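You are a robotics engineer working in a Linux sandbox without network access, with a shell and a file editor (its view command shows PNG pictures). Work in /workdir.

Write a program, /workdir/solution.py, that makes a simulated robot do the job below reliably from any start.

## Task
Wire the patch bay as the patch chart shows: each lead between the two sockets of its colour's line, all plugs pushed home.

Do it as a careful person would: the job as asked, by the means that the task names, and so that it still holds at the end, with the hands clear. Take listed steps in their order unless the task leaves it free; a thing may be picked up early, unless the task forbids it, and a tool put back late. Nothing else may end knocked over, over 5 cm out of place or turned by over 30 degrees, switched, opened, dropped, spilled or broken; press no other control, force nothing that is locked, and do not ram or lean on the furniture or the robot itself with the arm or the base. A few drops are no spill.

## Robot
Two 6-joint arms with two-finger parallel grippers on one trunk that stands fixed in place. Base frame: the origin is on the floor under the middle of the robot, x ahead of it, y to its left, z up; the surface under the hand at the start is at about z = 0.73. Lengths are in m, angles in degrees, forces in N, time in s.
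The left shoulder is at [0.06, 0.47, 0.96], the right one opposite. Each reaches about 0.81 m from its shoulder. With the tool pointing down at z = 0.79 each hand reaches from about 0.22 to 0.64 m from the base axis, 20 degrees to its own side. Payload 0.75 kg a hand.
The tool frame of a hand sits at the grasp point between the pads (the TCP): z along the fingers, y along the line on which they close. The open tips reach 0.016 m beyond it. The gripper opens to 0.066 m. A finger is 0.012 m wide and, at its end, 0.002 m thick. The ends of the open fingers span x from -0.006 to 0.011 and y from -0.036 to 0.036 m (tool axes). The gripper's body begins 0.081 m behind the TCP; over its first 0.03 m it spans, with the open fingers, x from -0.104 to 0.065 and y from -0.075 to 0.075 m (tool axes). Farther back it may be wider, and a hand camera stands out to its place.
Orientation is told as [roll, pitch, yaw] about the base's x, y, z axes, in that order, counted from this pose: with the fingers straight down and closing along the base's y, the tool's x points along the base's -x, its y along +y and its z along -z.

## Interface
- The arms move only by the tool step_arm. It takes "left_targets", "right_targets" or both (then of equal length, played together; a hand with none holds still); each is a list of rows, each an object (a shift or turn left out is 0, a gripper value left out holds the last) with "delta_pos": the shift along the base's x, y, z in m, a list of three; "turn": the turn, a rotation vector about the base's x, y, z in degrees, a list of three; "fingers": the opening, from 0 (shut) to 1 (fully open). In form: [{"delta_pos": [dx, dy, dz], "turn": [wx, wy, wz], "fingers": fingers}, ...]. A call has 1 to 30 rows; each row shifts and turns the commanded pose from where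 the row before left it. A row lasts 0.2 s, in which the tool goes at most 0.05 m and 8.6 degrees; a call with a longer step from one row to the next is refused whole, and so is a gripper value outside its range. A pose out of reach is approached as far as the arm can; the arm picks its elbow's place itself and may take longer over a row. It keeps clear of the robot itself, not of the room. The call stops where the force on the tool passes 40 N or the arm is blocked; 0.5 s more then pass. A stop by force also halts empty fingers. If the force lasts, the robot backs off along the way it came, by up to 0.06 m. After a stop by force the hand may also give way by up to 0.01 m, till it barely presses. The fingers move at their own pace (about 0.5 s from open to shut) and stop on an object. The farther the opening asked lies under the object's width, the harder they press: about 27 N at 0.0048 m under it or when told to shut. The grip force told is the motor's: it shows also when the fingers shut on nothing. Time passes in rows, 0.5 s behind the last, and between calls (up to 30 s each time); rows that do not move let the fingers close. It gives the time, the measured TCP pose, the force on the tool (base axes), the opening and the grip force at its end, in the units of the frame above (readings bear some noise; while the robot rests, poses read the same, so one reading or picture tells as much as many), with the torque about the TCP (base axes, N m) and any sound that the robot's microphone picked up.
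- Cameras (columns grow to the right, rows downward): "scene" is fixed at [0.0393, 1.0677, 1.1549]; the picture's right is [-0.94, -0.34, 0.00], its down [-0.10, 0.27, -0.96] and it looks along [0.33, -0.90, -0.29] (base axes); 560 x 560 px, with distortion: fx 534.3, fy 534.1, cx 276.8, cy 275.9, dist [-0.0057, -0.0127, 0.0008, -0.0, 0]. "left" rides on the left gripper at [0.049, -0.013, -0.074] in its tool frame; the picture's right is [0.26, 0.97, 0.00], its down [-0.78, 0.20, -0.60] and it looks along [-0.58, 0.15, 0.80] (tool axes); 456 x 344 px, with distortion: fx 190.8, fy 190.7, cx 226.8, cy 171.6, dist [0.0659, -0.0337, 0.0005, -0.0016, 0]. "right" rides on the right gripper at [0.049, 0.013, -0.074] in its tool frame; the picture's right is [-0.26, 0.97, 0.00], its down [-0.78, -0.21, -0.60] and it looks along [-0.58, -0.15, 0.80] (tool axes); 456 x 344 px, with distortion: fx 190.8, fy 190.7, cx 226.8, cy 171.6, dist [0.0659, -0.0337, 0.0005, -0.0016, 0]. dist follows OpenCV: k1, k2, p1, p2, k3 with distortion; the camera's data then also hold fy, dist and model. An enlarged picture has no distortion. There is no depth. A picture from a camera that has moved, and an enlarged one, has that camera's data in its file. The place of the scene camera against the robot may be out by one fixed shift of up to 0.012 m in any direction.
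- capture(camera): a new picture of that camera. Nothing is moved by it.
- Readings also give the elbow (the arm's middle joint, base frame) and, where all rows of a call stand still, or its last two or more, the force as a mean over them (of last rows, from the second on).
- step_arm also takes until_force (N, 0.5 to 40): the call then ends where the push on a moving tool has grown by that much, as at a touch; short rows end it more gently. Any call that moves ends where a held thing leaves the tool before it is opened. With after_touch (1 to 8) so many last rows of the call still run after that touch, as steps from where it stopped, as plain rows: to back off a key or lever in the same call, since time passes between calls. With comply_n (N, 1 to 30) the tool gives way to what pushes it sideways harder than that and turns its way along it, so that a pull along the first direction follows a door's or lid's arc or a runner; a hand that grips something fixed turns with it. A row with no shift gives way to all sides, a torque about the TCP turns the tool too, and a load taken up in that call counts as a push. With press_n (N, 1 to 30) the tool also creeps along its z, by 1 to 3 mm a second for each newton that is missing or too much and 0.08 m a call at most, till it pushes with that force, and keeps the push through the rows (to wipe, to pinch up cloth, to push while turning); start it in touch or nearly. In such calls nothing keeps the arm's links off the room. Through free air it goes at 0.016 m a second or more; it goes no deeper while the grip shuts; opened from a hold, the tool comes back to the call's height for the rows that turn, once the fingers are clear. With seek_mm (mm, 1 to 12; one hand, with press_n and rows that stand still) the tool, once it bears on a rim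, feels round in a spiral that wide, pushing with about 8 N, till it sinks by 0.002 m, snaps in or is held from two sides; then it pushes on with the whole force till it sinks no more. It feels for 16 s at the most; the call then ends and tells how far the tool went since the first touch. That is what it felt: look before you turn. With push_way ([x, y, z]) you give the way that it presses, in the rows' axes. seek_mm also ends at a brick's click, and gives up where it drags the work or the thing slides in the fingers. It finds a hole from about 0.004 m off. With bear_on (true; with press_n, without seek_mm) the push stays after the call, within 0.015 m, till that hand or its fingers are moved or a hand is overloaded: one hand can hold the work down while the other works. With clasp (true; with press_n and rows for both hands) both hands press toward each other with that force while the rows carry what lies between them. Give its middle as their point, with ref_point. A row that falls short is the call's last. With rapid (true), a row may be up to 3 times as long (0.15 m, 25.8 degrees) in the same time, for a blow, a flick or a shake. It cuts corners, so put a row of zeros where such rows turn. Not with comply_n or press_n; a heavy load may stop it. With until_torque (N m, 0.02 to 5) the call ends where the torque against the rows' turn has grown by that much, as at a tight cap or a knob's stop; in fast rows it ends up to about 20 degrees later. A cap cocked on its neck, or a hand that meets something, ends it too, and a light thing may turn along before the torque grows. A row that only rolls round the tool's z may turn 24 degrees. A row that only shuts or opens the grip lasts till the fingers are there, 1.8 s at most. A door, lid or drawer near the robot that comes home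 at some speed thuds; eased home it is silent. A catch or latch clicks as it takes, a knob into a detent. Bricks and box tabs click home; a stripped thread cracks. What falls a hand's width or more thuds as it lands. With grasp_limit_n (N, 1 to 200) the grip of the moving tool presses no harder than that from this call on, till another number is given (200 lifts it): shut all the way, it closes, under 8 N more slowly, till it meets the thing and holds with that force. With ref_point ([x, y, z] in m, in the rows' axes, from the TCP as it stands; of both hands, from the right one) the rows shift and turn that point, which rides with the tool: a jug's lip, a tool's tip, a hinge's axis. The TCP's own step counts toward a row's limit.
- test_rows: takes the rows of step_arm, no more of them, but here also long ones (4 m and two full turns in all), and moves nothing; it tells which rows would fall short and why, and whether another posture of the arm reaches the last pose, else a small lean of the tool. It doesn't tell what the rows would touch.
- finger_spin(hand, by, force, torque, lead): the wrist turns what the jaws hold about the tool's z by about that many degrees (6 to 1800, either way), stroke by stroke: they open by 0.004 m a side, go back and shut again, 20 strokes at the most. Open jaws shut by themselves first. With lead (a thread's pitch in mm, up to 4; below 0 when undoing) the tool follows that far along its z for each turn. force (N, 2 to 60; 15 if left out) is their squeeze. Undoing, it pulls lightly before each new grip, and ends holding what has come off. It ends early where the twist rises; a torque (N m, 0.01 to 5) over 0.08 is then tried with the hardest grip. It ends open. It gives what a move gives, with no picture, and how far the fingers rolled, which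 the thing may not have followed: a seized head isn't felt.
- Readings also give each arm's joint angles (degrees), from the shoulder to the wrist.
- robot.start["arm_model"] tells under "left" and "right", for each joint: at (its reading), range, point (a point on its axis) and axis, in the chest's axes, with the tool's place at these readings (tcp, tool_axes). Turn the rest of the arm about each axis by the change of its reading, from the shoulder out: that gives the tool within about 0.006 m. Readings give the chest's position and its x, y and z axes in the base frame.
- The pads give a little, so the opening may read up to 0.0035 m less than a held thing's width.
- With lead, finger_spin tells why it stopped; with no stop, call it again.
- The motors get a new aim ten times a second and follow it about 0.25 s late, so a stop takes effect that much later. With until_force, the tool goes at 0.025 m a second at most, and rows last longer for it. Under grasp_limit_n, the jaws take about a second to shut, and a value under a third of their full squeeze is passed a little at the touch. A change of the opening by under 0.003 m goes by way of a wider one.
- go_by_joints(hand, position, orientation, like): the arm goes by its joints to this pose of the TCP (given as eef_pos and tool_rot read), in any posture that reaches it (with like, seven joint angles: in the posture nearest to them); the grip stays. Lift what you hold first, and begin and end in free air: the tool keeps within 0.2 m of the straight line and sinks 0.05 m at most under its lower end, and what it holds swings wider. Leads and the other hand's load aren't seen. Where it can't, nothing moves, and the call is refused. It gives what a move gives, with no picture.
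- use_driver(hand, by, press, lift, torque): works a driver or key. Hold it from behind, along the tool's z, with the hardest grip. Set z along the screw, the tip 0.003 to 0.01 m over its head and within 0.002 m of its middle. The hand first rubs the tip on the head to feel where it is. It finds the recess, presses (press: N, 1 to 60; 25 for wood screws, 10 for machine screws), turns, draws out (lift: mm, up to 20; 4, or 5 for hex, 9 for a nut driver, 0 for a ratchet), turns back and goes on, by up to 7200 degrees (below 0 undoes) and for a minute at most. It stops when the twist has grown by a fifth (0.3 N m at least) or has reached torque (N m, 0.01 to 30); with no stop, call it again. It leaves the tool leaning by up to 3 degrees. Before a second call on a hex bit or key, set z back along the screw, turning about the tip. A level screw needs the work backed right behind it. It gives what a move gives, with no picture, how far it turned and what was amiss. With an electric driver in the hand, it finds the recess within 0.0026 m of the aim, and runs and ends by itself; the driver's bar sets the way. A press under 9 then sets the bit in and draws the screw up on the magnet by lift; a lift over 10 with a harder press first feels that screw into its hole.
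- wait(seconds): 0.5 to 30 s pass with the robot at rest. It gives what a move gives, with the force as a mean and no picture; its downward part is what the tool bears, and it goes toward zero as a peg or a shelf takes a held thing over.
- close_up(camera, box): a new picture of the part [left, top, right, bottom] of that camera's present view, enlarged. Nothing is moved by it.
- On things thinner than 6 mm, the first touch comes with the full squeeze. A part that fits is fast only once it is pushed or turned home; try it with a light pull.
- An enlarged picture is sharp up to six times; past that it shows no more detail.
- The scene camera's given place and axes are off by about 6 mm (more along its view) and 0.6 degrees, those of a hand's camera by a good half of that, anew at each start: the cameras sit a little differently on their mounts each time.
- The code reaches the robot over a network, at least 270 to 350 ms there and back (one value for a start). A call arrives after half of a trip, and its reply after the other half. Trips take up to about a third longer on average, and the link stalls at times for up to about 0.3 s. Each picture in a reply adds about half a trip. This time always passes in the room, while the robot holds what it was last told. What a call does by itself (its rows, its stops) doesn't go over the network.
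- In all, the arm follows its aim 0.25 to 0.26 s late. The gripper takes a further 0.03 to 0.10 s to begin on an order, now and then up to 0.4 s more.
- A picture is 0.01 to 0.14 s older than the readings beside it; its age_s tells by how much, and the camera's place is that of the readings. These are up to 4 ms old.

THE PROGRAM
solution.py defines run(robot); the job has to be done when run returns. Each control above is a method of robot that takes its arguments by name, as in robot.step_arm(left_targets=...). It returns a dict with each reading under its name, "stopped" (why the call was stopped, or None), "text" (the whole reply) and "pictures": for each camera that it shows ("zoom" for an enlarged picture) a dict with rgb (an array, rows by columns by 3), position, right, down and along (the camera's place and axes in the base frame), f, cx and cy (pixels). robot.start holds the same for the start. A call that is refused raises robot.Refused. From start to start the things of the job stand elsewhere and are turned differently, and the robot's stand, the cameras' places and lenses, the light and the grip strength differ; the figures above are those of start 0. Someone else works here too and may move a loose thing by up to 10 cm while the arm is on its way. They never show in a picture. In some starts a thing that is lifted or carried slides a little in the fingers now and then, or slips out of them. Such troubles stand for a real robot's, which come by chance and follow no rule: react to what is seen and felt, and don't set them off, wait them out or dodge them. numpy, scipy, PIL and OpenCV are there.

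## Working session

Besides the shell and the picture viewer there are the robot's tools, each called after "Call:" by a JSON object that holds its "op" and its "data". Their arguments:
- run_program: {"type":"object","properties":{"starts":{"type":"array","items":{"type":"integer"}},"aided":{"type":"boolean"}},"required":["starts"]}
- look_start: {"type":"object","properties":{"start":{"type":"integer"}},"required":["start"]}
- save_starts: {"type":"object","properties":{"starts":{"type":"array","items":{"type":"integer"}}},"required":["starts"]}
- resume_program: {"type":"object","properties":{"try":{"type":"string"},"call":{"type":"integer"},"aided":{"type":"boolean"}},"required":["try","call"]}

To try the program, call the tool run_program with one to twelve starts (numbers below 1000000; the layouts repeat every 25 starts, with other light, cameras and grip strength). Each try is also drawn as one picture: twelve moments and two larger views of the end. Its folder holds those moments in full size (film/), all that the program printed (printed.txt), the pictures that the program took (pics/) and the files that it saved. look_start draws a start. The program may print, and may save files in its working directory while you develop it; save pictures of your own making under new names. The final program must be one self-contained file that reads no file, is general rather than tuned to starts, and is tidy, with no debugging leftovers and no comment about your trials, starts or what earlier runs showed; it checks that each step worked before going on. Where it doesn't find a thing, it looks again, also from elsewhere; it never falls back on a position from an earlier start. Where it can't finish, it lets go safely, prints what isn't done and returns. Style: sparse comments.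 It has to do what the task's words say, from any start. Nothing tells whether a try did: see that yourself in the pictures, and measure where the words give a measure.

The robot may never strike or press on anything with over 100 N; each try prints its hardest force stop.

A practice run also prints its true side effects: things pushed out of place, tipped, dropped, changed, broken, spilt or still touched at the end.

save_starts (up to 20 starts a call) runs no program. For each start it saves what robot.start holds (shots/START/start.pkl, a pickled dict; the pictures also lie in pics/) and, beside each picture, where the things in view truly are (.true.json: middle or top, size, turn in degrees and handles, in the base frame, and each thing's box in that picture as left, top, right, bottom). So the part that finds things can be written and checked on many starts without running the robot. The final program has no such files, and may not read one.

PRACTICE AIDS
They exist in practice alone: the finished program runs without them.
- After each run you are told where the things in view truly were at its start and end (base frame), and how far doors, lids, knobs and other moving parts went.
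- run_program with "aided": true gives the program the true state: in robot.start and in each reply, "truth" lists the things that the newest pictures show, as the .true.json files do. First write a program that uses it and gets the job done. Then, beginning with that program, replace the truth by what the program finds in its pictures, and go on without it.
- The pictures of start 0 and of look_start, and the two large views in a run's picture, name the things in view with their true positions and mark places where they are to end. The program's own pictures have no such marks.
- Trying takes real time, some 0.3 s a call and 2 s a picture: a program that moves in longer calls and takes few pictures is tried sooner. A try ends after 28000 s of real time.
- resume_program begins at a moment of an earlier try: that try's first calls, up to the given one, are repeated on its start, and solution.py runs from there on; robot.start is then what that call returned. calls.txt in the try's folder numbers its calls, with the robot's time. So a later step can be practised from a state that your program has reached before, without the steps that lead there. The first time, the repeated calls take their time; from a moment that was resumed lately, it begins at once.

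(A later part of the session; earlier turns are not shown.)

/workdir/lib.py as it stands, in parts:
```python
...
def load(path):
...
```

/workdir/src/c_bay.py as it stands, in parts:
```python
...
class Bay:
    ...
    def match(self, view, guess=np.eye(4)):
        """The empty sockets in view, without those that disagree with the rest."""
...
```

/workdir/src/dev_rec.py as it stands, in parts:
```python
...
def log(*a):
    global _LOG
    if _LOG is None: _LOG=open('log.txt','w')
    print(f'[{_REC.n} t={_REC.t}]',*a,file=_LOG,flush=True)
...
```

Call:
{"op": "run_program", "data": {"starts": [0,2,4,9,13,20,1,6,8,10,14,16]}}

```text
start 0: the simulator could not run this start; take another

start 2: the program ran to its end; ended at 1582 s after 780 calls; force stops 0; side effects: none; picture: runs/014_start2/film.png
truly, at the start (base frame, m): red patch lead middle [0.402, 0.135, 0.733]; red patch plug middle [0.435, 0.039, 0.737], turned -174.0 degrees; red patch plug middle [0.391, 0.034, 0.737], turned -174.0 degrees; yellow patch lead middle [0.305, -0.378, 0.733]; yellow patch plug middle [0.288, -0.278, 0.737], turned -3.0 degrees; yellow patch plug middle [0.332, -0.281, 0.737], turned -3.0 degrees; green patch lead middle [0.498, 0.228, 0.733]; green patch plug middle [0.509, 0.127, 0.737], turned 174.0 degrees; green patch plug middle [0.465, 0.132, 0.737], turned 174.0 degrees; blue patch lead middle [0.468, -0.301, 0.733]; blue patch plug middle [0.407, -0.22, 0.737], turned 24.0 degrees; blue patch plug middle [0.447, -0.202, 0.737], turned 24.0 degrees; orange patch lead middle [0.277, 0.196, 0.733]; orange patch plug middle [0.336, 0.114, 0.737], turned -157.0 degrees; orange patch plug middle [0.295, 0.097, 0.737], turned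 -157.0 degrees; white patch lead middle [0.325, 0.05, 0.733]
truly, at the end (base frame, m): red patch lead middle [0.395, -0.01, 0.776]; red patch plug middle [0.491, 0.024, 0.806], turned -89.0 degrees; red patch plug middle [0.492, -0.042, 0.766], turned -89.0 degrees; yellow patch lead middle [0.397, 0.0, 0.775]; yellow patch plug middle [0.491, -0.009, 0.806], turned -90.0 degrees; yellow patch plug middle [0.491, 0.024, 0.766], turned -89.0 degrees; green patch lead middle [0.396, -0.073, 0.78]; green patch plug middle [0.493, -0.108, 0.766], turned 91.0 degrees; green patch plug middle [0.491, -0.042, 0.806], turned 91.0 degrees; blue patch lead middle [0.401, -0.046, 0.774]; blue patch plug middle [0.492, -0.075, 0.806], turned -89.0 degrees; blue patch plug middle [0.491, -0.009, 0.766], turned -89.0 degrees; orange patch lead middle [0.407, -0.153, 0.775]; orange patch plug middle [0.494, -0.207, 0.766], turned -90.0 degrees; orange patch plug middle [0.493, -0.108, 0.806], turned -89.0 degrees; white patch lead middle [0.4, -0.098, 0.773]
home 14

start 4: the program ran to its end; ended at 1777 s after 720 calls; force stops 3, the hardest at 40 N; side effects: none; picture: runs/014_start4/film.png
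truly, at the start (base frame, m): red patch lead middle [0.387, 0.393, 0.733]; red patch plug middle [0.438, 0.305, 0.737], turned -163.0 degrees; red patch plug middle [0.396, 0.292, 0.737], turned -163.0 degrees; yellow patch lead middle [0.306, -0.303, 0.733]; yellow patch plug middle [0.299, -0.202, 0.737], turned -9.0 degrees; yellow patch plug middle [0.343, -0.208, 0.737], turned -9.0 degrees; green patch lead middle [0.501, 0.377, 0.733]; green patch plug middle [0.522, 0.278, 0.737], turned 180.0 degrees; green patch plug middle [0.479, 0.278, 0.737], turned -180.0 degrees; blue patch lead middle [0.403, -0.229, 0.733]; blue patch plug middle [0.39, -0.129, 0.737], turned -5.0 degrees; blue patch plug middle [0.433, -0.132, 0.737], turned -5.0 degrees; orange patch lead middle [0.293, 0.373, 0.733]; orange patch plug middle [0.346, 0.287, 0.737], turned -161.0 degrees; orange patch plug middle [0.304, 0.272, 0.737], turned -161.0 degrees; white patch lead middle [0.363, 0.227, 0.733]
truly, at the end (base frame, m): red patch lead middle [0.401, 0.158, 0.771]; red patch plug middle [0.498, 0.182, 0.806], turned -94.0 degrees; red patch plug middle [0.494, 0.116, 0.766], turned -94.0 degrees; yellow patch lead middle [0.405, 0.173, 0.772]; yellow patch plug middle [0.496, 0.149, 0.806], turned -94.0 degrees; yellow patch plug middle [0.498, 0.182, 0.766], turned -93.0 degrees; green patch lead middle [0.397, 0.093, 0.771]; green patch plug middle [0.494, 0.116, 0.806], turned -94.0 degrees; green patch plug middle [0.49, 0.051, 0.766], turned -94.0 degrees; blue patch lead middle [0.404, 0.122, 0.772]; blue patch plug middle [0.492, 0.084, 0.806], turned -94.0 degrees; blue patch plug middle [0.496, 0.149, 0.766], turned -93.0 degrees; orange patch lead middle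 [0.401, 0.009, 0.776]; orange patch plug middle [0.484, -0.048, 0.766], turned -94.0 degrees; orange patch plug middle [0.49, 0.051, 0.806], turned -93.0 degrees; white patch lead middle [0.395, 0.053, 0.769]
home 14

start 9: the program crashed; ended at 1110 s after 510 calls; force stops 1, the hardest at 40 N; side effects: bay red b is still touched; bay green a is still touched; picture: runs/014_start9/film.png
truly, at the start (base frame, m): red patch lead middle [0.41, 0.264, 0.733]; red patch plug middle [0.436, 0.166, 0.737], turned -178.0 degrees; red patch plug middle [0.392, 0.165, 0.737], turned -178.0 degrees; yellow patch lead middle [0.311, -0.323, 0.733]; yellow patch plug middle [0.287, -0.225, 0.737], turned 1.0 degrees; yellow patch plug middle [0.331, -0.224, 0.737], turned 1.0 degrees; green patch lead middle [0.501, 0.283, 0.733]; green patch plug middle [0.516, 0.183, 0.737], turned 176.0 degrees; green patch plug middle [0.472, 0.186, 0.737], turned 176.0 degrees; blue patch lead middle [0.395, -0.323, 0.733]; blue patch plug middle [0.364, -0.227, 0.737], turned 5.0 degrees; blue patch plug middle [0.408, -0.223, 0.737], turned 5.0 degrees; orange patch lead middle [0.281, 0.247, 0.733]; orange patch plug middle [0.336, 0.163, 0.737], turned -159.0 degrees; orange patch plug middle [0.295, 0.147, 0.737], turned -159.0 degrees; white patch lead middle [0.365, -0.002, 0.733]
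truly, at the end (base frame, m): red patch lead middle [0.327, -0.047, 0.746]; red patch plug middle [0.324, 0.097, 0.737], turned -1.0 degrees; red patch plug middle [0.425, -0.06, 0.765], turned -67.0 degrees; yellow patch lead middle [0.308, -0.007, 0.744]; yellow patch plug middle [0.391, 0.061, 0.737], turned -64.0 degrees; yellow patch plug middle [0.402, 0.003, 0.766], turned -68.0 degrees; green patch lead middle [0.322, -0.034, 0.75]; green patch plug middle [0.412, -0.071, 0.791], turned 99.0 degrees; green patch plug middle [0.381, 0.08, 0.737], turned 137.0 degrees; blue patch lead middle [0.304, -0.035, 0.739]; blue patch plug middle [0.34, 0.076, 0.737], turned -29.0 degrees; blue patch plug middle [0.414, -0.028, 0.766], turned -69.0 degrees; orange patch lead middle [0.373, -0.245, 0.743]; orange patch plug middle [0.486, -0.212, 0.766], turned -69.0 degrees; orange patch plug middle [0.434, -0.329, 0.737], turned -125.0 degrees; white patch lead middle [0.333, -0.074, 0.744]
Traceback (most recent call last):
  File "solution.py", line 1570, in drive
    action()
    ~~~~~~^^
  File "solution.py", line 1267, in run
    if not self.sight():
           ~~~~~~~~~~^^
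  File "solution.py", line 1195, in sight
    raise Trouble("the plug is no longer in the fingers")
<run_path>.Trouble: the plug is no longer in the fingers

During handling of the above exception, another exception occurred:

Traceback (most recent call last):
  File "solution.py", line 1996, in run
    try: run2(robot)
         ~~~~^^^^^^^
  File "solution.py", line 2001, in run2
    job.wire()
    ~~~~~~~~^^
  File "solution.py", line 1958, in wire
    (self.finish_lead if self.anchor(leads[0]) else self.start_lead)(leads[0])
    ~~~~~~~~~~~~~~~~~~~~~~~~~~~~~~~~~~~~~~~~~~~~~~~~~~~~~~~~~~~~~~~~^^^^^^^^^^
  File "solution.py", line 1862, in start_lead
    self.take(grip)
    ~~~~~~~~~^^^^^^
  File "solution.py", line 1836, in take
    self.plug_in(arm, way[1])
    ~~~~~~~~~~~~^^^^^^^^^^^^^
  File "solution.py", line 1819, in plug_in
    self.drive(insertion, insertion.run)
    ~~~~~~~~~~^^^^^^^^^^^^^^^^^^^^^^^^^^
  File "solution.py", line 1576, in drive
    insertion.withdraw()
    ~~~~~~~~~~~~~~~~~~^^
  File "solution.py", line 1260, in withdraw
    self.through([(x, 0, 0) for x in np.arange(self.tip[0], -22, -4)])
    ~~~~~~~~~~~~^^^^^^^^^^^^^^^^^^^^^^^^^^^^^^^^^^^^^^^^^^^^^^^^^^^^^^
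  File "solution.py", line 1184, in through
    self.arm.steer(self.arm.aims([self.arm.q] + [self.joints(*tip) for tip in tips]))
    ~~~~~~~~~~~~~~^^^^^^^^^^^^^^^^^^^^^^^^^^^^^^^^^^^^^^^^^^^^^^^^^^^^^^^^^^^^^^^^^^^
  File "solution.py", line 234, in steer
    self.aim = aims[-1]
               ~~~~^^^^
IndexError: list index out of range

start 13: the program ran to its end; ended at 1979 s after 792 calls; force stops 0; side effects: none; picture: runs/014_start13/film.png
truly, at the start (base frame, m): red patch lead middle [0.416, 0.243, 0.733]; red patch plug middle [0.445, 0.146, 0.737], turned -176.0 degrees; red patch plug middle [0.402, 0.143, 0.737], turned -176.0 degrees; yellow patch lead middle [0.3, -0.33, 0.733]; yellow patch plug middle [0.288, -0.23, 0.737], turned -6.0 degrees; yellow patch plug middle [0.331, -0.234, 0.737], turned -6.0 degrees; green patch lead middle [0.489, 0.353, 0.733]; green patch plug middle [0.521, 0.258, 0.737], turned -174.0 degrees; green patch plug middle [0.477, 0.253, 0.737], turned -174.0 degrees; blue patch lead middle [0.448, -0.281, 0.733]; blue patch plug middle [0.389, -0.199, 0.737], turned 23.0 degrees; blue patch plug middle [0.429, -0.181, 0.737], turned 23.0 degrees; orange patch lead middle [0.404, 0.365, 0.733]; orange patch plug middle [0.413, 0.264, 0.737], turned 172.0 degrees; orange patch plug middle [0.371, 0.27, 0.737], turned 173.0 degrees; white patch lead middle [0.378, 0.106, 0.733]
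truly, at the end (base frame, m): red patch lead middle [0.384, 0.082, 0.776]; red patch plug middle [0.479, 0.12, 0.806], turned -87.0 degrees; red patch plug middle [0.483, 0.054, 0.766], turned -87.0 degrees; yellow patch lead middle [0.387, 0.093, 0.777]; yellow patch plug middle [0.481, 0.087, 0.806], turned -87.0 degrees; yellow patch plug middle [0.479, 0.12, 0.766], turned -86.0 degrees; green patch lead middle [0.389, 0.018, 0.772]; green patch plug middle [0.483, 0.054, 0.806], turned -87.0 degrees; green patch plug middle [0.487, -0.012, 0.766], turned -87.0 degrees; blue patch lead middle [0.394, 0.048, 0.773]; blue patch plug middle [0.485, 0.022, 0.806], turned -87.0 degrees; blue patch plug middle [0.481, 0.087, 0.766], turned -86.0 degrees; orange patch lead middle [0.401, -0.063, 0.771]; orange patch plug middle [0.492, -0.11, 0.766], turned -87.0 degrees; orange patch plug middle [0.487, -0.011, 0.806], turned -87.0 degrees; white patch lead middle [0.395, -0.033, 0.771]
home 14

start 20: the program ran to its end; ended at 1574 s after 781 calls; force stops 0; side effects: none; picture: runs/014_start20/film.png
truly, at the start (base frame, m): red patch lead middle [0.452, 0.362, 0.737]; red patch plug middle [0.454, 0.265, 0.738], turned 8.0 degrees; red patch plug middle [0.385, 0.299, 0.737], turned -53.0 degrees; yellow patch lead middle [0.331, -0.328, 0.733]; yellow patch plug middle [0.314, -0.227, 0.737], turned -1.0 degrees; yellow patch plug middle [0.356, -0.231, 0.737], turned -2.0 degrees; green patch lead middle [0.42, 0.219, 0.733]; green patch plug middle [0.412, 0.155, 0.737], turned -163.0 degrees; green patch plug middle [0.37, 0.142, 0.737], turned -163.0 degrees; blue patch lead middle [0.434, -0.309, 0.737]; blue patch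 plug middle [0.421, -0.213, 0.737], turned -166.0 degrees; blue patch plug middle [0.463, -0.22, 0.739], turned 155.0 degrees; orange patch lead middle [0.341, 0.341, 0.733]; orange patch plug middle [0.34, 0.239, 0.737], turned 168.0 degrees; orange patch plug middle [0.297, 0.25, 0.737], turned 166.0 degrees; white patch lead middle [0.353, 0.001, 0.733]
truly, at the end (base frame, m): red patch lead middle [0.388, 0.109, 0.776]; red patch plug middle [0.481, 0.064, 0.766], turned 87.0 degrees; red patch plug middle [0.484, 0.13, 0.806], turned 87.0 degrees; yellow patch lead middle [0.391, 0.111, 0.773]; yellow patch plug middle [0.483, 0.097, 0.806], turned -94.0 degrees; yellow patch plug middle [0.484, 0.13, 0.766], turned -93.0 degrees; green patch lead middle [0.402, 0.073, 0.778]; green patch plug middle [0.481, 0.064, 0.806], turned -93.0 degrees; green patch plug middle [0.477, -0.002, 0.766], turned -93.0 degrees; blue patch lead middle [0.39, 0.066, 0.778]; blue patch plug middle [0.482, 0.097, 0.766], turned 87.0 degrees; blue patch plug middle [0.479, 0.031, 0.806], turned 86.0 degrees; orange patch lead middle [0.389, -0.043, 0.775]; orange patch plug middle [0.471, -0.101, 0.766], turned -94.0 degrees; orange patch plug middle [0.477, -0.002, 0.806], turned -93.0 degrees; white patch lead middle [0.381, -0.001, 0.769]
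home 14

start 1: the program ran to its end; ended at 1968 s after 759 calls; force stops 0; side effects: none; picture: runs/014_start1/film.png
truly, at the start (base frame, m): red patch lead middle [0.439, 0.331, 0.733]; red patch plug middle [0.447, 0.23, 0.737], turned 172.0 degrees; red patch plug middle [0.404, 0.236, 0.737], turned 172.0 degrees; yellow patch lead middle [0.332, -0.284, 0.733]; yellow patch plug middle [0.29, -0.193, 0.737], turned 12.0 degrees; yellow patch plug middle [0.332, -0.182, 0.737], turned 12.0 degrees; green patch lead middle [0.505, 0.339, 0.733]; green patch plug middle [0.527, 0.24, 0.737], turned -180.0 degrees; green patch plug middle [0.483, 0.24, 0.737], turned -180.0 degrees; blue patch lead middle [0.358, -0.299, 0.735]; blue patch plug middle [0.392, -0.204, 0.737], turned -30.0 degrees; blue patch plug middle [0.425, -0.224, 0.737], turned -30.0 degrees; orange patch lead middle [0.412, 0.229, 0.735]; orange patch plug middle [0.451, 0.134, 0.737], turned -178.0 degrees; orange patch plug middle [0.407, 0.132, 0.737], turned -178.0 degrees; white patch lead middle [0.371, 0.09, 0.733]
truly, at the end (base frame, m): red patch lead middle [0.387, 0.082, 0.774]; red patch plug middle [0.483, 0.118, 0.806], turned -87.0 degrees; red patch plug middle [0.485, 0.052, 0.766], turned -87.0 degrees; yellow patch lead middle [0.39, 0.094, 0.773]; yellow patch plug middle [0.484, 0.085, 0.806], turned -88.0 degrees; yellow patch plug middle [0.483, 0.118, 0.766], turned -87.0 degrees; green patch lead middle [0.391, 0.016, 0.775]; green patch plug middle [0.486, 0.052, 0.806], turned -87.0 degrees; green patch plug middle [0.489, -0.014, 0.766], turned -87.0 degrees; blue patch lead middle [0.396, 0.044, 0.775]; blue patch plug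 middle [0.487, 0.02, 0.806], turned -88.0 degrees; blue patch plug middle [0.484, 0.085, 0.766], turned -87.0 degrees; orange patch lead middle [0.4, -0.071, 0.779]; orange patch plug middle [0.494, -0.112, 0.766], turned -88.0 degrees; orange patch plug middle [0.489, -0.014, 0.806], turned -87.0 degrees; white patch lead middle [0.393, -0.017, 0.773]
home 14

start 6: the program ran to its end; ended at 1487 s after 755 calls; force stops 0; side effects: none; picture: runs/014_start6/film.png
truly, at the start (base frame, m): red patch lead middle [0.379, 0.235, 0.736]; red patch plug middle [0.406, 0.145, 0.737], turned -177.0 degrees; red patch plug middle [0.363, 0.142, 0.737], turned -176.0 degrees; yellow patch lead middle [0.346, -0.349, 0.733]; yellow patch plug middle [0.3, -0.259, 0.737], turned 15.0 degrees; yellow patch plug middle [0.343, -0.248, 0.737], turned 15.0 degrees; green patch lead middle [0.458, 0.313, 0.733]; green patch plug middle [0.486, 0.216, 0.737], turned -176.0 degrees; green patch plug middle [0.443, 0.214, 0.737], turned -176.0 degrees; blue patch lead middle [0.385, -0.246, 0.733]; blue patch plug middle [0.366, -0.146, 0.737], turned -4.0 degrees; blue patch plug middle [0.409, -0.149, 0.737], turned -4.0 degrees; orange patch lead middle [0.302, 0.36, 0.733]; orange patch plug middle [0.356, 0.274, 0.737], turned -160.0 degrees; orange patch plug middle [0.315, 0.26, 0.737], turned -160.0 degrees; white patch lead middle [0.358, 0.084, 0.733]
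truly, at the end (base frame, m): red patch lead middle [0.389, 0.084, 0.775]; red patch plug middle [0.48, 0.119, 0.806], turned -89.0 degrees; red patch plug middle [0.481, 0.053, 0.766], turned -89.0 degrees; yellow patch lead middle [0.387, 0.101, 0.776]; yellow patch plug middle [0.48, 0.086, 0.806], turned -90.0 degrees; yellow patch plug middle [0.48, 0.118, 0.766], turned -89.0 degrees; green patch lead middle [0.385, 0.021, 0.772]; green patch plug middle [0.481, 0.053, 0.806], turned -89.0 degrees; green patch plug middle [0.48, -0.013, 0.766], turned -89.0 degrees; blue patch lead middle [0.391, 0.049, 0.773]; blue patch plug middle [0.481, 0.02, 0.806], turned -90.0 degrees; blue patch plug middle [0.48, 0.085, 0.766], turned -89.0 degrees; orange patch lead middle [0.392, -0.062, 0.77]; orange patch plug middle [0.481, -0.112, 0.766], turned -90.0 degrees; orange patch plug middle [0.481, -0.014, 0.806], turned -89.0 degrees; white patch lead middle [0.389, -0.031, 0.771]
home 14

start 8: the simulator could not run this start; take another

start 10: the program ran to its end; ended at 1926 s after 1036 calls; force stops 9, the hardest at 66 N; side effects: bay case tipped; bay case was pushed out of place; picture: runs/014_start10/film.png
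truly, at the start (base frame, m): red patch lead middle [0.364, 0.315, 0.733]; red patch plug middle [0.395, 0.218, 0.737], turned -175.0 degrees; red patch plug middle [0.351, 0.214, 0.737], turned -175.0 degrees; yellow patch lead middle [0.271, -0.256, 0.733]; yellow patch plug middle [0.239, -0.16, 0.737], turned 6.0 degrees; yellow patch plug middle [0.283, -0.155, 0.737], turned 6.0 degrees; green patch lead middle [0.455, 0.339, 0.733]; green patch plug middle [0.477, 0.24, 0.737], turned 180.0 degrees; green patch plug middle [0.433, 0.24, 0.737], turned -180.0 degrees; blue patch lead middle [0.357, -0.335, 0.733]; blue patch plug middle [0.338, -0.236, 0.737], turned -2.0 degrees; blue patch plug middle [0.382, -0.237, 0.737], turned -2.0 degrees; orange patch lead middle [0.301, 0.28, 0.733]; orange patch plug middle [0.311, 0.179, 0.737], turned 173.0 degrees; orange patch plug middle [0.268, 0.184, 0.737], turned 174.0 degrees; white patch lead middle [0.304, 0.071, 0.733]
truly, at the end (base frame, m): red patch lead middle [0.333, 0.222, 0.913]; red patch plug middle [0.37, 0.27, 0.849], turned -56.0 degrees; red patch plug middle [0.367, 0.193, 0.85], turned -57.0 degrees; yellow patch lead middle [0.309, 0.244, 0.875]; yellow patch plug middle [0.386, 0.242, 0.849], turned -38.0 degrees; yellow patch plug middle [0.301, 0.294, 0.789], turned -75.0 degrees; green patch lead middle [0.397, 0.15, 0.938]; green patch plug middle [0.402, 0.213, 0.849], turned -49.0 degrees; green patch plug middle [0.4, 0.136, 0.849], turned -57.0 degrees; blue patch lead middle [0.263, 0.219, 0.829]; blue patch plug middle [0.351, 0.222, 0.849], turned -54.0 degrees; orange patch lead middle [0.436, 0.1, 0.936]; orange patch plug middle [0.448, 0.05, 0.849], turned -66.0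 degrees; orange patch plug middle [0.434, 0.155, 0.849], turned -72.0 degrees; white patch lead middle [0.41, 0.142, 0.946]; white patch plug middle [0.383, 0.165, 0.849], turned -64.0 degrees
home 13

start 14: the program ran to its end; ended at 1478 s after 727 calls; force stops 1, the hardest at 40 N; side effects: none; picture: runs/014_start14/film.png
truly, at the start (base frame, m): red patch lead middle [0.372, 0.373, 0.733]; red patch plug middle [0.387, 0.273, 0.737], turned 176.0 degrees; red patch plug middle [0.343, 0.276, 0.737], turned 176.0 degrees; yellow patch lead middle [0.265, -0.274, 0.733]; yellow patch plug middle [0.264, -0.173, 0.737], turned -12.0 degrees; yellow patch plug middle [0.307, -0.182, 0.737], turned -12.0 degrees; green patch lead middle [0.451, 0.382, 0.733]; green patch plug middle [0.471, 0.283, 0.737], turned 179.0 degrees; green patch plug middle [0.427, 0.284, 0.737], turned 179.0 degrees; blue patch lead middle [0.364, -0.243, 0.733]; blue patch plug middle [0.351, -0.143, 0.737], turned -5.0 degrees; blue patch plug middle [0.395, -0.146, 0.737], turned -5.0 degrees; orange patch lead middle [0.283, 0.38, 0.733]; orange patch plug middle [0.294, 0.279, 0.737], turned 174.0 degrees; orange patch plug middle [0.251, 0.284, 0.737], turned 174.0 degrees; white patch lead middle [0.371, 0.197, 0.733]
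truly, at the end (base frame, m): red patch lead middle [0.341, 0.153, 0.774]; red patch plug middle [0.439, 0.177, 0.806], turned -94.0 degrees; red patch plug middle [0.435, 0.111, 0.766], turned -94.0 degrees; yellow patch lead middle [0.344, 0.167, 0.774]; yellow patch plug middle [0.437, 0.144, 0.806], turned -94.0 degrees; yellow patch plug middle [0.438, 0.177, 0.766], turned -94.0 degrees; green patch lead middle [0.338, 0.089, 0.77]; green patch plug middle [0.435, 0.111, 0.806], turned -94.0 degrees; green patch plug middle [0.43, 0.045, 0.766], turned -94.0 degrees; blue patch lead middle [0.345, 0.116, 0.772]; blue patch plug middle [0.432, 0.078, 0.806], turned -94.0 degrees; blue patch plug middle [0.437, 0.144, 0.766], turned -93.0 degrees; orange patch lead middle [0.341, 0.006, 0.774]; orange patch plug middle [0.423, -0.053, 0.766], turned -94.0 degrees; orange patch plug middle [0.43, 0.045, 0.806], turned -94.0 degrees; white patch lead middle [0.335, 0.048, 0.769]
home 14

start 16: the program did not end by itself; ended at 688 s after 317 calls; force stops 0; side effects: bay green a on the floor; bay green b on the floor; picture: runs/014_start16/film.png
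truly, at the start (base frame, m): red patch lead middle [0.37, 0.234, 0.733]; red patch plug middle [0.401, 0.137, 0.737], turned -177.0 degrees; red patch plug middle [0.334, 0.133, 0.737], turned 172.0 degrees; yellow patch lead middle [0.246, -0.361, 0.733]; yellow patch plug middle [0.244, -0.259, 0.737], turned -11.0 degrees; yellow patch plug middle [0.291, -0.27, 0.737], turned -14.0 degrees; green patch lead middle [0.455, 0.289, 0.733]; green patch plug middle [0.477, 0.19, 0.737], turned 180.0 degrees; green patch plug middle [0.433, 0.19, 0.737], turned -180.0 degrees; blue patch lead middle [0.32, -0.32, 0.733]; blue patch plug middle [0.344, -0.222, 0.737], turned -27.0 degrees; blue patch plug middle [0.383, -0.242, 0.737], turned -26.0 degrees; orange patch lead middle [0.223, 0.2, 0.733]; orange patch plug middle [0.293, 0.128, 0.737], turned -148.0 degrees; orange patch plug middle [0.256, 0.104, 0.737], turned -148.0 degrees; white patch lead middle [0.391, 0.117, 0.733]
truly, at the end (base frame, m): red patch lead middle [0.386, 0.442, 0.733]; red patch plug middle [0.42, 0.343, 0.737], turned -176.0 degrees; red patch plug middle [0.353, 0.343, 0.737], turned 176.0 degrees; yellow patch lead middle [0.334, 0.092, 0.747]; yellow patch plug middle [0.385, 0.189, 0.737], turned -46.0 degrees; yellow patch plug middle [0.45, 0.081, 0.766], turned -90.0 degrees; blue patch lead middle [0.326, 0.077, 0.747]; blue patch plug middle [0.364, 0.188, 0.737], turned -40.0 degrees; blue patch plug middle [0.449, 0.048, 0.766], turned -90.0 degrees; orange patch lead middle [0.217, 0.063, 0.733]; orange patch plug middle [0.317, 0.064, 0.737], turned -104.0 degrees; orange patch plug middle [0.306, 0.007, 0.737], turned -112.0 degrees; white patch lead middle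 [0.294, 0.403, 0.733]; white patch plug middle [0.333, 0.305, 0.737], turned -175.0 degrees; white patch plug middle [0.252, 0.305, 0.737], turned 172.0 degrees; purple patch lead middle [0.326, -0.117, 0.742]
```

```bash
cd /workdir && cat > sumlog.py <<'E'
import sys,re,glob
for d in sorted(glob.glob(f'runs/{sys.argv[1]}_start*')):
    if len(sys.argv)>2 and d.split('start')[1] not in sys.argv[2:]: continue
    try: L=open(d+'/log.txt')
    except OSError: continue
    print('##',d); line=''
    for l in L:
        m=re.match(r'\[(\d+) t=([\d.]+)\] (.*)',l)
        if not m: continue
        n,t,x=m.groups()
        if x.startswith('====='):
            if line: print(line)
            x=re.sub(r"np.float\d+\((-?\d+)[.\d]*\)",r'\1',x[6:]); x=re.sub(r"array|[(),']",'',x); x=re.sub(r'\s+',' ',x)
            line=f'{n:>4} {float(t):5.0f} '+x.replace('left','L').replace('right','R')+' :'
        elif x.startswith('set down'): line+=' SETDOWN'
        elif x.startswith('poke'): line+=' p'
        elif x.startswith('confirm'): line+='c'
        elif x.startswith('covered'): line+=' ('+x+')'
        elif x.startswith('tight'): line+=' tight'
        elif 'snap' in x: line+=' snap'
        elif 'pop' in x: line+=' POP'
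        elif 'thud' in x: line+=' THUD'
        elif x.startswith('seated'): line+=' seat'+re.sub(r'\s+',' ',x[x.index('['):])
        elif x.startswith('TROUBLE'): line+=' !'+x[8:].replace('the ','').replace('<run_path>.Trouble: ','')
        elif x.startswith('  ') and 'step_arm' in x and 'None' not in x[:20]: line+=' STOP('+x[11:45].strip()+')'
        elif x.startswith('HOME'): line+='\n'+x[x.index('setb'):]
    print(line)
E
python3 sumlog.py 014 9 10 16
```

```text
## runs/014_start10
  50    70 blue shift aside R 0 180 0 7 25 [-0.16 -0.53 -0.054] 90 :
  67   112 green shift aside L 8 0 0 5 0 [-0.15 0.55 -0.054] -90 :
  84   156 red shift aside L 0 0 0 3 0 [-0.07 0.55 -0.054] -90 : STOP(stopped in row 1 (left hand): the)
 103   200 yellow shift aside R 0 0 0 0 25 [-0.07 -0.49 -0.054] 90 :
 120   240 white shift aside L 0 0 0 11 25 [-0.04 0.49 -0.054] -90 :
 137   283 orange shift aside middle L 0 0 0 0 0 [-0.16 -0.07 -0.054] 75 :
 157   335 orange 7 R 5 22 0 : pc snap seat[-13.5 0. ] 0.94 0.86
 193   404 yellow shift aside middle R 5 0 0 18 0 [-0.17 0.01 -0.054] -60 :
 212   464 yellow 0 L 9 22 0 : pc snap seat[-15. -0.5] 0.92 0.76
 248   533 blue shift aside middle R 1 180 0 13 0 [-0.19 0.07 -0.054] -45 :
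 269   594 blue 1 L 1 22 0 : pc snap seat[-14.5 0. ] 0.97 0.85
 303   658 white shift middle L 9 0 0 20 0 [-0.15 0.01 -0.054] 60 :
 322   711 white shift aside R 0 0 0 0 0 [-0.07 -0.49 -0.054] 90 :
 341   751 purple 5 R 21 22 -10 : SETDOWN
 360   786 purple 5 R -2 22 0 : SETDOWN
 379   820 purple 5 R -2 22 0 : pc snap seat[-15. 0.] 0.95 0.88
 411   875 red 2 L 2 22 0 : pc snap seat[-15.5 -0.5] 0.93 0.89
 442   929 white 3 R 7 22 0 : SETDOWN
 461   959 white 3 R 5 22 0 : pc snap seat[-14.5 0.5] 0.89 0.62
 498  1024 green 4 L 28 22 -20 : !plug has slid in fingers SETDOWN
 525  1070 green 4 L 5 22 0 : pc snap seat[-15.5 0. ] 0.96 0.83
 559  1126 green 10 L -3 22 0 : pc snap seat[-15.5 0. ] 0.98 0.81
 591  1176 white 13 R 23 15 -10 : pc snap seat[-13. 0.] 0.83 0.45
 625  1234 red 8 L 6 22 0 : pc STOP(stopped in row 3 (left hand): the) !plug has slid in fingers SETDOWN
 658  1330 red 8 L 2 22 0 : pc seat[-19. 0.5] 0.99 0.81 snap seat[-14. 0.] 0.96 0.88
 709  1406 purple 15 R -3 22 0 : pc snap seat[-14. 0.] 0.94 0.89
 750  1471 blue tug L 5 0.21999999999999995 0 15 125 80 : STOP(stopped in row 6 (left hand): the) !left hand was stopped on its way
 773  1504 blue tug L 5 0.21999999999999995 0 15 125 80 : !fingers did not close well on blue cable
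 788  1525 blue tug L 5 0.21999999999999995 0 15 125 80 : !fingers did not close well on blue cable
 801  1543 yellow 9 L 10 22 0 : p p pc pc !plug has slid in fingers SETDOWN
 851  1630 yellow 9 L 17 22 0 : p pc pc pc pc !plug has slid in fingers SETDOWN
 906  1723 yellow 9 L 9 22 0 : p pc snap seat[-13.5 0.5] 0.98 0.83
 945  1786 orange 12 R 9 22 0 : pc snap seat[-15.5 0.5] 0.97 0.77
 983  1845 blue tug L 9 0.21999999999999995 0 30 125 80 : POP
 998  1870 blue 11 L 52 22 0 : STOP(stopped in row 9 (left hand): the) !left hand was stopped on its way STOP(stopped in row 3 (left hand): the) !left hand was stopped on its way STOP(stopped in row 3 (left hand): the) !left hand was stopped on its way STOP(stopped in row 3 (left hand): the) !left hand was stopped on its way STOP(stopped in row 3 (left hand): the) !left hand was stopped on its way seat[-19.5 1.5] 0.19 0.0 seat[-45. 1.] 0.1 0.0 seat[-37.5 -3. ] 0.09 0.0 seat[-31.5 3. ] 0.32 0.12 STOP(stopped in row 2 (left hand): the) !left hand was stopped on its way STOP(stopped in row 3 (left hand): the) !left hand was stopped on its way seat[-26.5 1. ] 0.19 0.0 seat[-18.5 1. ] 0.12 0.0 seat[-12.5 -3. ] 0.12 0.0
setbacks {'orange': 0, 'yellow': 0, 'blue': 6.0, 'purple': 0, 'red': 0, 'white': 0, 'green': 0, None: 6}
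## runs/014_start16
  50    74 yellow shift aside R 6 180 -15 11 25 [-0.07 -0.49 -0.053] 90 :
  67   115 green shift aside L 1 0 0 2 0 [-0.16 0.55 -0.053] -90 : THUD
  86   176 blue shift aside R 0 180 0 7 25 [-0.16 -0.53 -0.053] 90 :
 103   214 red shift aside L 0 180 0 0 0 [-0.07 0.53 -0.053] -90 :
 120   255 white shift aside L 0 180 0 1 25 [-0.16 0.49 -0.053] -90 : !orange lead cannot be moved !orange lead cannot be moved !orange lead cannot be moved
 149   295 orange 7 L 66 0 0 : SETDOWN !orange lead cannot be moved !orange lead cannot be moved !orange lead cannot be moved
 179   362 yellow shift aside middle R 3 0 0 3 0 [-0.17 0.07 -0.053] -60 :
 199   446 yellow 0 L 4 22 0 : pc snap seat[-14. 0.5] 0.97 0.76
 235   516 blue shift aside middle R 3 0 0 4 0 [-0.1 0.07 -0.053] -90 :
 255   566 blue 1 L 9 22 0 : pc snap seat[-15. 0.] 0.98 0.84
 291   634 purple 5 R 2 22 0 : pc snap
## runs/014_start9
  48    69 red shift aside L 0 180 0 4 0 [-0.15 0.55 -0.054] -90 :
  65   113 yellow shift aside R 5 180 0 1 25 [-0.16 -0.53 -0.054] 90 :
  82   154 blue shift aside R 0 0 0 30 25 [-0.17 -0.49 -0.054] 90 :
  99   195 white shift aside L 5 180 15 3 25 [-0.06 0.49 -0.054] -90 :
 116   237 green shift aside L 8 180 0 41 0 [-0.04 0.37 -0.054] 90 :
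 134   286 orange shift aside middle L 8 0 0 np.float641.1754247680073604e-05 0 [-0.17 -0.01 -0.054] 60 :
 152   340 orange 7 R 15 22 0 : pc snap seat[-14.5 0. ] 0.97 0.8 (covered yellow by blue)
 187   409 blue shift aside R 7 180 0 31 25 [-0.06 -0.31 -0.054] -90 :
 208   473 yellow shift aside middle R 1 180 0 1 0 [-0.19 0.09 -0.054] -45 :
 230   544 yellow 0 L 8 22 0 : pc snap seat[-14.5 0. ] 0.95 0.76
 266   611 blue shift aside middle R 5 0 15 10 0 [-0.18 0.13 -0.054] -60 :
 286   656 blue 1 L 2 22 0 : pc snap seat[-15. -0.5] 0.98 0.85
 319   727 white shift middle L 9 0 0 13 0 [-0.13 0.03 -0.054] 60 : THUD
 337   771 white shift aside R 0 0 0 1 0 [-0.16 -0.51 -0.054] 90 : !fingers did not close well on white cable
 352   799 white shift aside R 8 180 0 1 0 [-0.16 -0.49 -0.054] 90 : !white cable is not where it was
 362   820 purple 5 R 7 22 0 : pc snap seat[-14.5 0. ] 0.97 0.87
 395   878 red 2 L 3 22 0 : pc snap seat[-15. 0.] 0.92 0.86
 426   933 white shift aside middle R 23 180 0 0 0 [-0.07 -0.49 -0.054] 90 : STOP(stopped in row 8 (right hand): th) !right hand was stopped on its way
 443   966 red fan L 24 22 0 : SETDOWN !white lead cannot be moved !white lead cannot be moved
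 470   998 white 3 R 73 22 10 : !white plug is not where it was
 480  1041 green shift aside middle L 0 180 0 np.float641.8804397541316575e-06 0 [-0.15 0.33 -0.054] -60 :
 498  1083 green 4 L 20 22 0 :
```

```bash
cd /workdir && tail -8 runs/014_start16/log.txt; cat runs/014_start16/printed.txt | tail; ls runs/014_start16 runs/014_start0 runs/014_start8; tail -3 runs/014_start16/calls.txt | cut -c1-300; python3 sumlog.py 014 0 8 | tail -30; python3 t42.py 014_start16:0-12
```

```text
[307 t=673.0] confirm [6.99  0.556 0.093]
[308 t=674.7] push 0 [ 8.979  0.526 -0.248]
[309 t=676.4] push 4 [15.212 -0.056  0.088]
[310 t=678.1] push 4 [17.333 -0.019 -0.07 ]
[311 t=679.8] push 8 [18.913 -0.011 -0.494]
[312 t=681.5]    step_arm None ['heard: snap']
[312 t=681.5] push 12 [29.261 -0.763  1.126]
[313 t=683.1] unloaded [28.859  0.155  1.335]
runs/014_start0:
log.txt
pics
printed.txt
rec.pkl
solution.py

runs/014_start16:
calls.txt
film
film.png
log.txt
pics
printed.txt
rec.pkl
solution.py

runs/014_start8:
log.txt
pics
printed.txt
rec.pkl
solution.py
315 685.7 s step_arm
316 687.2 s step_arm
317 687.5 s close_up
 314   665 purple 5 R 5 22 0 : pc snap seat[-14. 0.] 0.96 0.88 (covered red by green) (covered green by white)
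 348   743 white shift aside L 1 0 0 52 0 [-0.06 0.49 -0.054] -90 : (covered red by green) (covered green by white)
 365   802 white shift aside L 16 0 0 50 0 [-0.06 0.49 -0.054] -90 :
 382   854 red 2 L -5 22 0 : pc snap seat[-15. -0.5] 0.95 0.88
 416   944 white 3 L 17 22 0 : pc snap seat[-14.5 0. ] 0.93 0.61
 452  1042 green 4 L -2 22 0 : pc snap seat[-14.5 -0.5] 0.97 0.84
 483  1125 green 10 L 1 22 0 : pc snap seat[-15. 0.] 0.98 0.82
 514  1200 white 13 L 4 22 0 : pc snap
## runs/014_start8
  50    73 green shift aside L 8 0 0 3 0 [-0.07 0.55 -0.054] -90 :
  67   114 yellow shift aside R 0 180 0 0 25 [-0.07 -0.49 -0.054] 90 :
  84   152 red shift aside L 0 0 0 12 0 [-0.12 0.49 -0.054] -90 :
 101   192 blue shift aside R 0 180 0 1 25 [-0.16 -0.51 -0.054] 90 :
 118   232 white shift aside L 0 180 0 22 25 [-0.04 0.49 -0.054] -90 :
 135   274 orange shift aside middle L 5 0 -15 0 0 [-0.11 -0.01 -0.054] 90 :
 153   322 orange 7 R 4 22 0 : pc snap seat[-14. 0.] 0.93 0.84
 189   392 yellow shift aside middle R 7 0 0 1 0 [-0.18 0.11 -0.054] -60 :
 209   446 yellow 0 L 3 22 0 : pc snap seat[-15. 0.5] 0.96 0.8
 242   511 blue shift aside middle R 1 0 0 12 0 [-0.18 0.11 -0.054] -60 :
 262   563 blue 1 L -2 22 0 : pc snap seat[-14.5 0.5] 0.97 0.85
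 299   628 white shift middle L 21 180 15 32 0 [-0.09 -0.01 -0.054] 90 :
 316   672 white shift aside R 4 0 15 7 0 [-0.04 -0.49 -0.054] 90 :
 335   721 purple 5 R 2 22 0 : SETDOWN
 353   773 purple 5 R -4 22 0 : pc snap seat[-14.5 0.5] 0.95 0.86
 386   867 red 2 L -1 22 0 : pc snap seat[-14.5 0. ] 0.93 0.85
 421   963 white 3 R -1 22 0 : SETDOWN
 440  1011 white 3 R 0 22 0 : pc STOP(stopped in row 4 (right hand): th) snap seat[-13.5 0. ] 0.91 0.63
 482  1124 green 4 L 8 22 0 : pc STOP(stopped in row 4 (left hand): the) snap seat[-15. 0.] 0.92 0.87
 519  1226 green 10 L -4 22 0 : p pc snap seat[-14.5 0. ] 0.97 0.85
 557  1322 white 13 R 1 22 0 :
```

View /workdir/v/a.png

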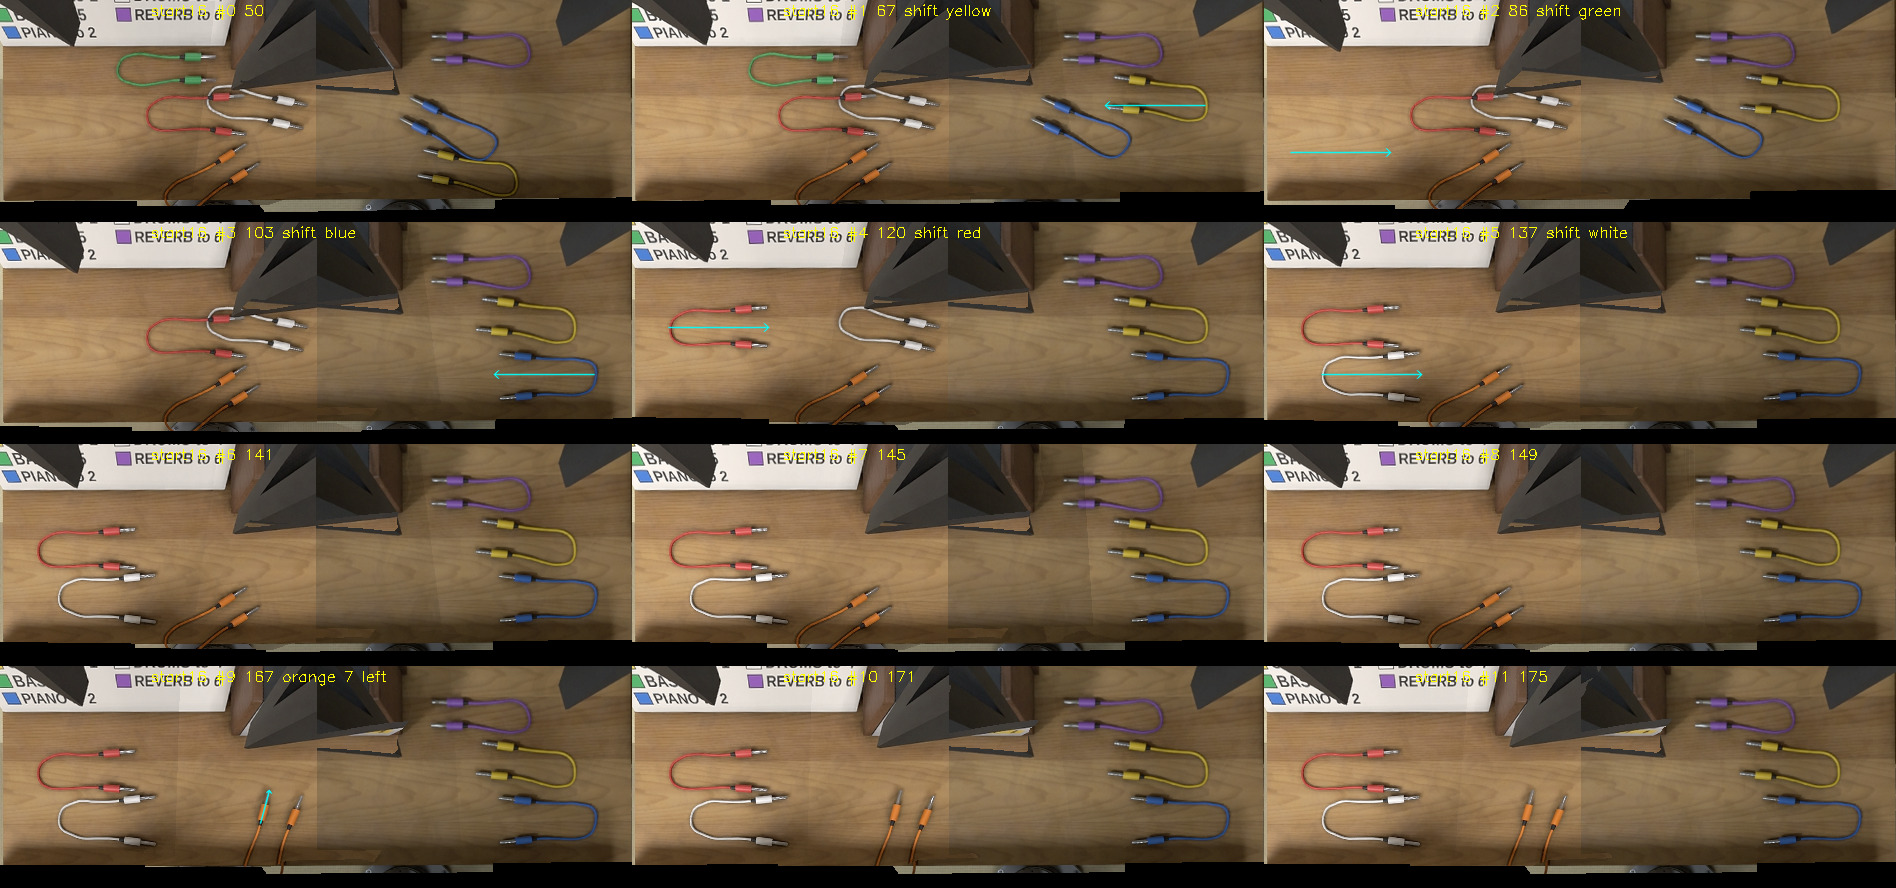

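```bash
cd /workdir && free -m; cat /sys/fs/cgroup/memory.max /sys/fs/cgroup/memory.peak /sys/fs/cgroup/memory.events 2>/dev/null; df -h . | tail -1; du -sh runs; for s in 0 8 16 9 2 4 13; do ls -l --time-style=full-iso runs/014_start$s/log.txt runs/014_start$s/rec.pkl | awk '{print $5,$7,$9}'; done; sed -n '/===== green shift/,/===== blue/p' runs/014_start16/log.txt | cut -c1-250; sed -n '70,86p' runs/014_start16/calls.txt | cut -c1-200
```

```text
               total        used        free      shared  buff/cache   available
Mem:            3987         379        3345          13         494        3608
Swap:              0           0           0
/dev/vda        252G  4.1G   78G   6% /
2.6G	runs
17005 01:43:01.645534593 runs/014_start0/log.txt
33725859 01:44:06.229536819 runs/014_start0/rec.pkl
17540 01:43:08.177534818 runs/014_start8/log.txt
34604449 01:43:14.193535025 runs/014_start8/rec.pkl
8141 01:17:20.237481469 runs/014_start16/log.txt
24007429 01:17:26.253481677 runs/014_start16/rec.pkl
17809 01:34:58.861517954 runs/014_start9/log.txt
33620507 01:34:57.509517908 runs/014_start9/rec.pkl
25706 02:02:28.369574803 runs/014_start2/log.txt
46752231 02:02:28.365574803 runs/014_start2/rec.pkl
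24941 02:10:04.933590539 runs/014_start4/log.txt
45290668 02:10:04.929590538 runs/014_start4/rec.pkl
26080 02:14:23.537599451 runs/014_start13/log.txt
49864923 02:14:23.533599451 runs/014_start13/rec.pkl
[67 t=115.3] ===== green shift ('aside',) left 1 0 0 (np.float64(2.1111111640930442), 0, array([-0.16 ,  0.55 , -0.053]), np.float64(-90.0))
[69 t=133.3] cord -0.5 -5.0 0.98
[70 t=136.0] pinch down [-1.761 -1.12  -2.182] [-10.6   2.8  10.8]
[71 t=137.3] pinched 2.1687855687024804 0.003
[72 t=138.6] pinch up 0.003
[81 t=174.2]    step_arm None ['heard: thud, thud']
[86 t=175.5] ===== blue shift ('aside',) right 0 180 0 (np.float64(7.911162948608407), 25, array([-0.16 , -0.53 , -0.053]), np.float64(90.0))
70 136.0 s step_arm
71 137.3 s step_arm
72 138.6 s step_arm
73 144.7 s step_arm
74 147.0 s wait
75 149.7 s step_arm
76 156.7 s step_arm
77 163.7 s step_arm
78 165.5 s step_arm
79 166.8 s step_arm
80 168.3 s step_arm
81 174.2 s step_arm
82 175.5 s step_arm
83 175.9 s close_up
84 176.4 s close_up
85 177.0 s close_up
86 177.6 s close_up
```

```bash
cd /workdir && (dmesg 2>/dev/null | grep -i -E "oom|killed" | tail -5); cat > t55.py <<'E'
# list moves of a run between calls
from lib import *
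run,lo,hi=sys.argv[1],int(sys.argv[2]),int(sys.argv[3]); n=0
np.set_printoptions(precision=3)
for name,args,r in load(f'runs/{run}/rec.pkl')[1:]:
    if name=='note':
        if lo<=n<=hi: print('   #',args)
        continue
    n+=1
    if lo<=n<=hi:
        s=[k[:-8] for k in args if k.endswith('_targets')]
        if s:
            s=s[0]; print(n,r['time'],s[0],len(args[s+'_targets']),np.array(r[s+'_eef_pos']),np.array(r[s+'_tool_rot']).round(),r[s+'_opening'],np.array(r[s+'_force']).round(),r.get('heard') or '',(r['stopped'] or '')[:150])
        elif name=='wait': print(n,'wait')
E
python3 t55.py 014_start16 67 82; ls runs/014_start16/film
```

```text
   # shift
68 133.3 l 22 [0.444 0.34  0.787] [  -1.   -0. -179.] 0.0176 [-8.  2.  2.]  
   # cord
70 136.0 l 6 [0.448 0.342 0.746] [  0.   2. 176.] 0.0175 [-11.   3.  11.]  
71 137.3 l 1 [0.449 0.34  0.746] [  0.   2. 176.] 0.003 [-9.  2.  8.]  
72 138.6 l 2 [0.451 0.34  0.759] [  0.   2. 176.] 0.003 [-0.  0. -6.]  
73 144.7 l 24 [0.299 0.339 1.028] [  1.   3. 180.] 0.0029 [ 7. -3.  2.]  
74 wait
75 149.7 l 8 [0.289 0.423 0.888] [  1.   2. 180.] 0.0028 [ 1. -2.  4.]  
76 156.7 l 30 [0.288 0.466 0.825] [  0.   0. -13.] 0.0026 [1. 0. 4.]  
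77 163.7 l 30 [0.292 0.508 0.763] [ -1.   2. 156.] 0.0025 [-1. -2.  5.]  
78 165.5 l 4 [0.292 0.514 0.753] [ -0.   2. 179.] 0.0025 [-3. -2.  3.]  
79 166.8 l 1 [0.291 0.515 0.753] [ -0.   2. 179.] 0.0215 [-4.  0.  3.]  
80 168.3 l 3 [0.29  0.516 0.784] [ -0.   2. 179.] 0.0215 [ 0. -2. -6.]  
81 174.2 l 24 [0.296 0.259 1.095] [ -1.  -0. -15.] 0.0215 [-5.  4. -4.] thud, thud 
82 175.5 l 1 [0.296 0.259 1.095] [ -0.  -0. -15.] 0.0655 [-4.  4. -3.]  
   # over
00_0s.png
01_26s.png
02_51s.png
03_76s.png
04_107s.png
05_157s.png
06_213s.png
07_272s.png
08_347s.png
09_443s.png
10_564s.png
11_688s.png
```

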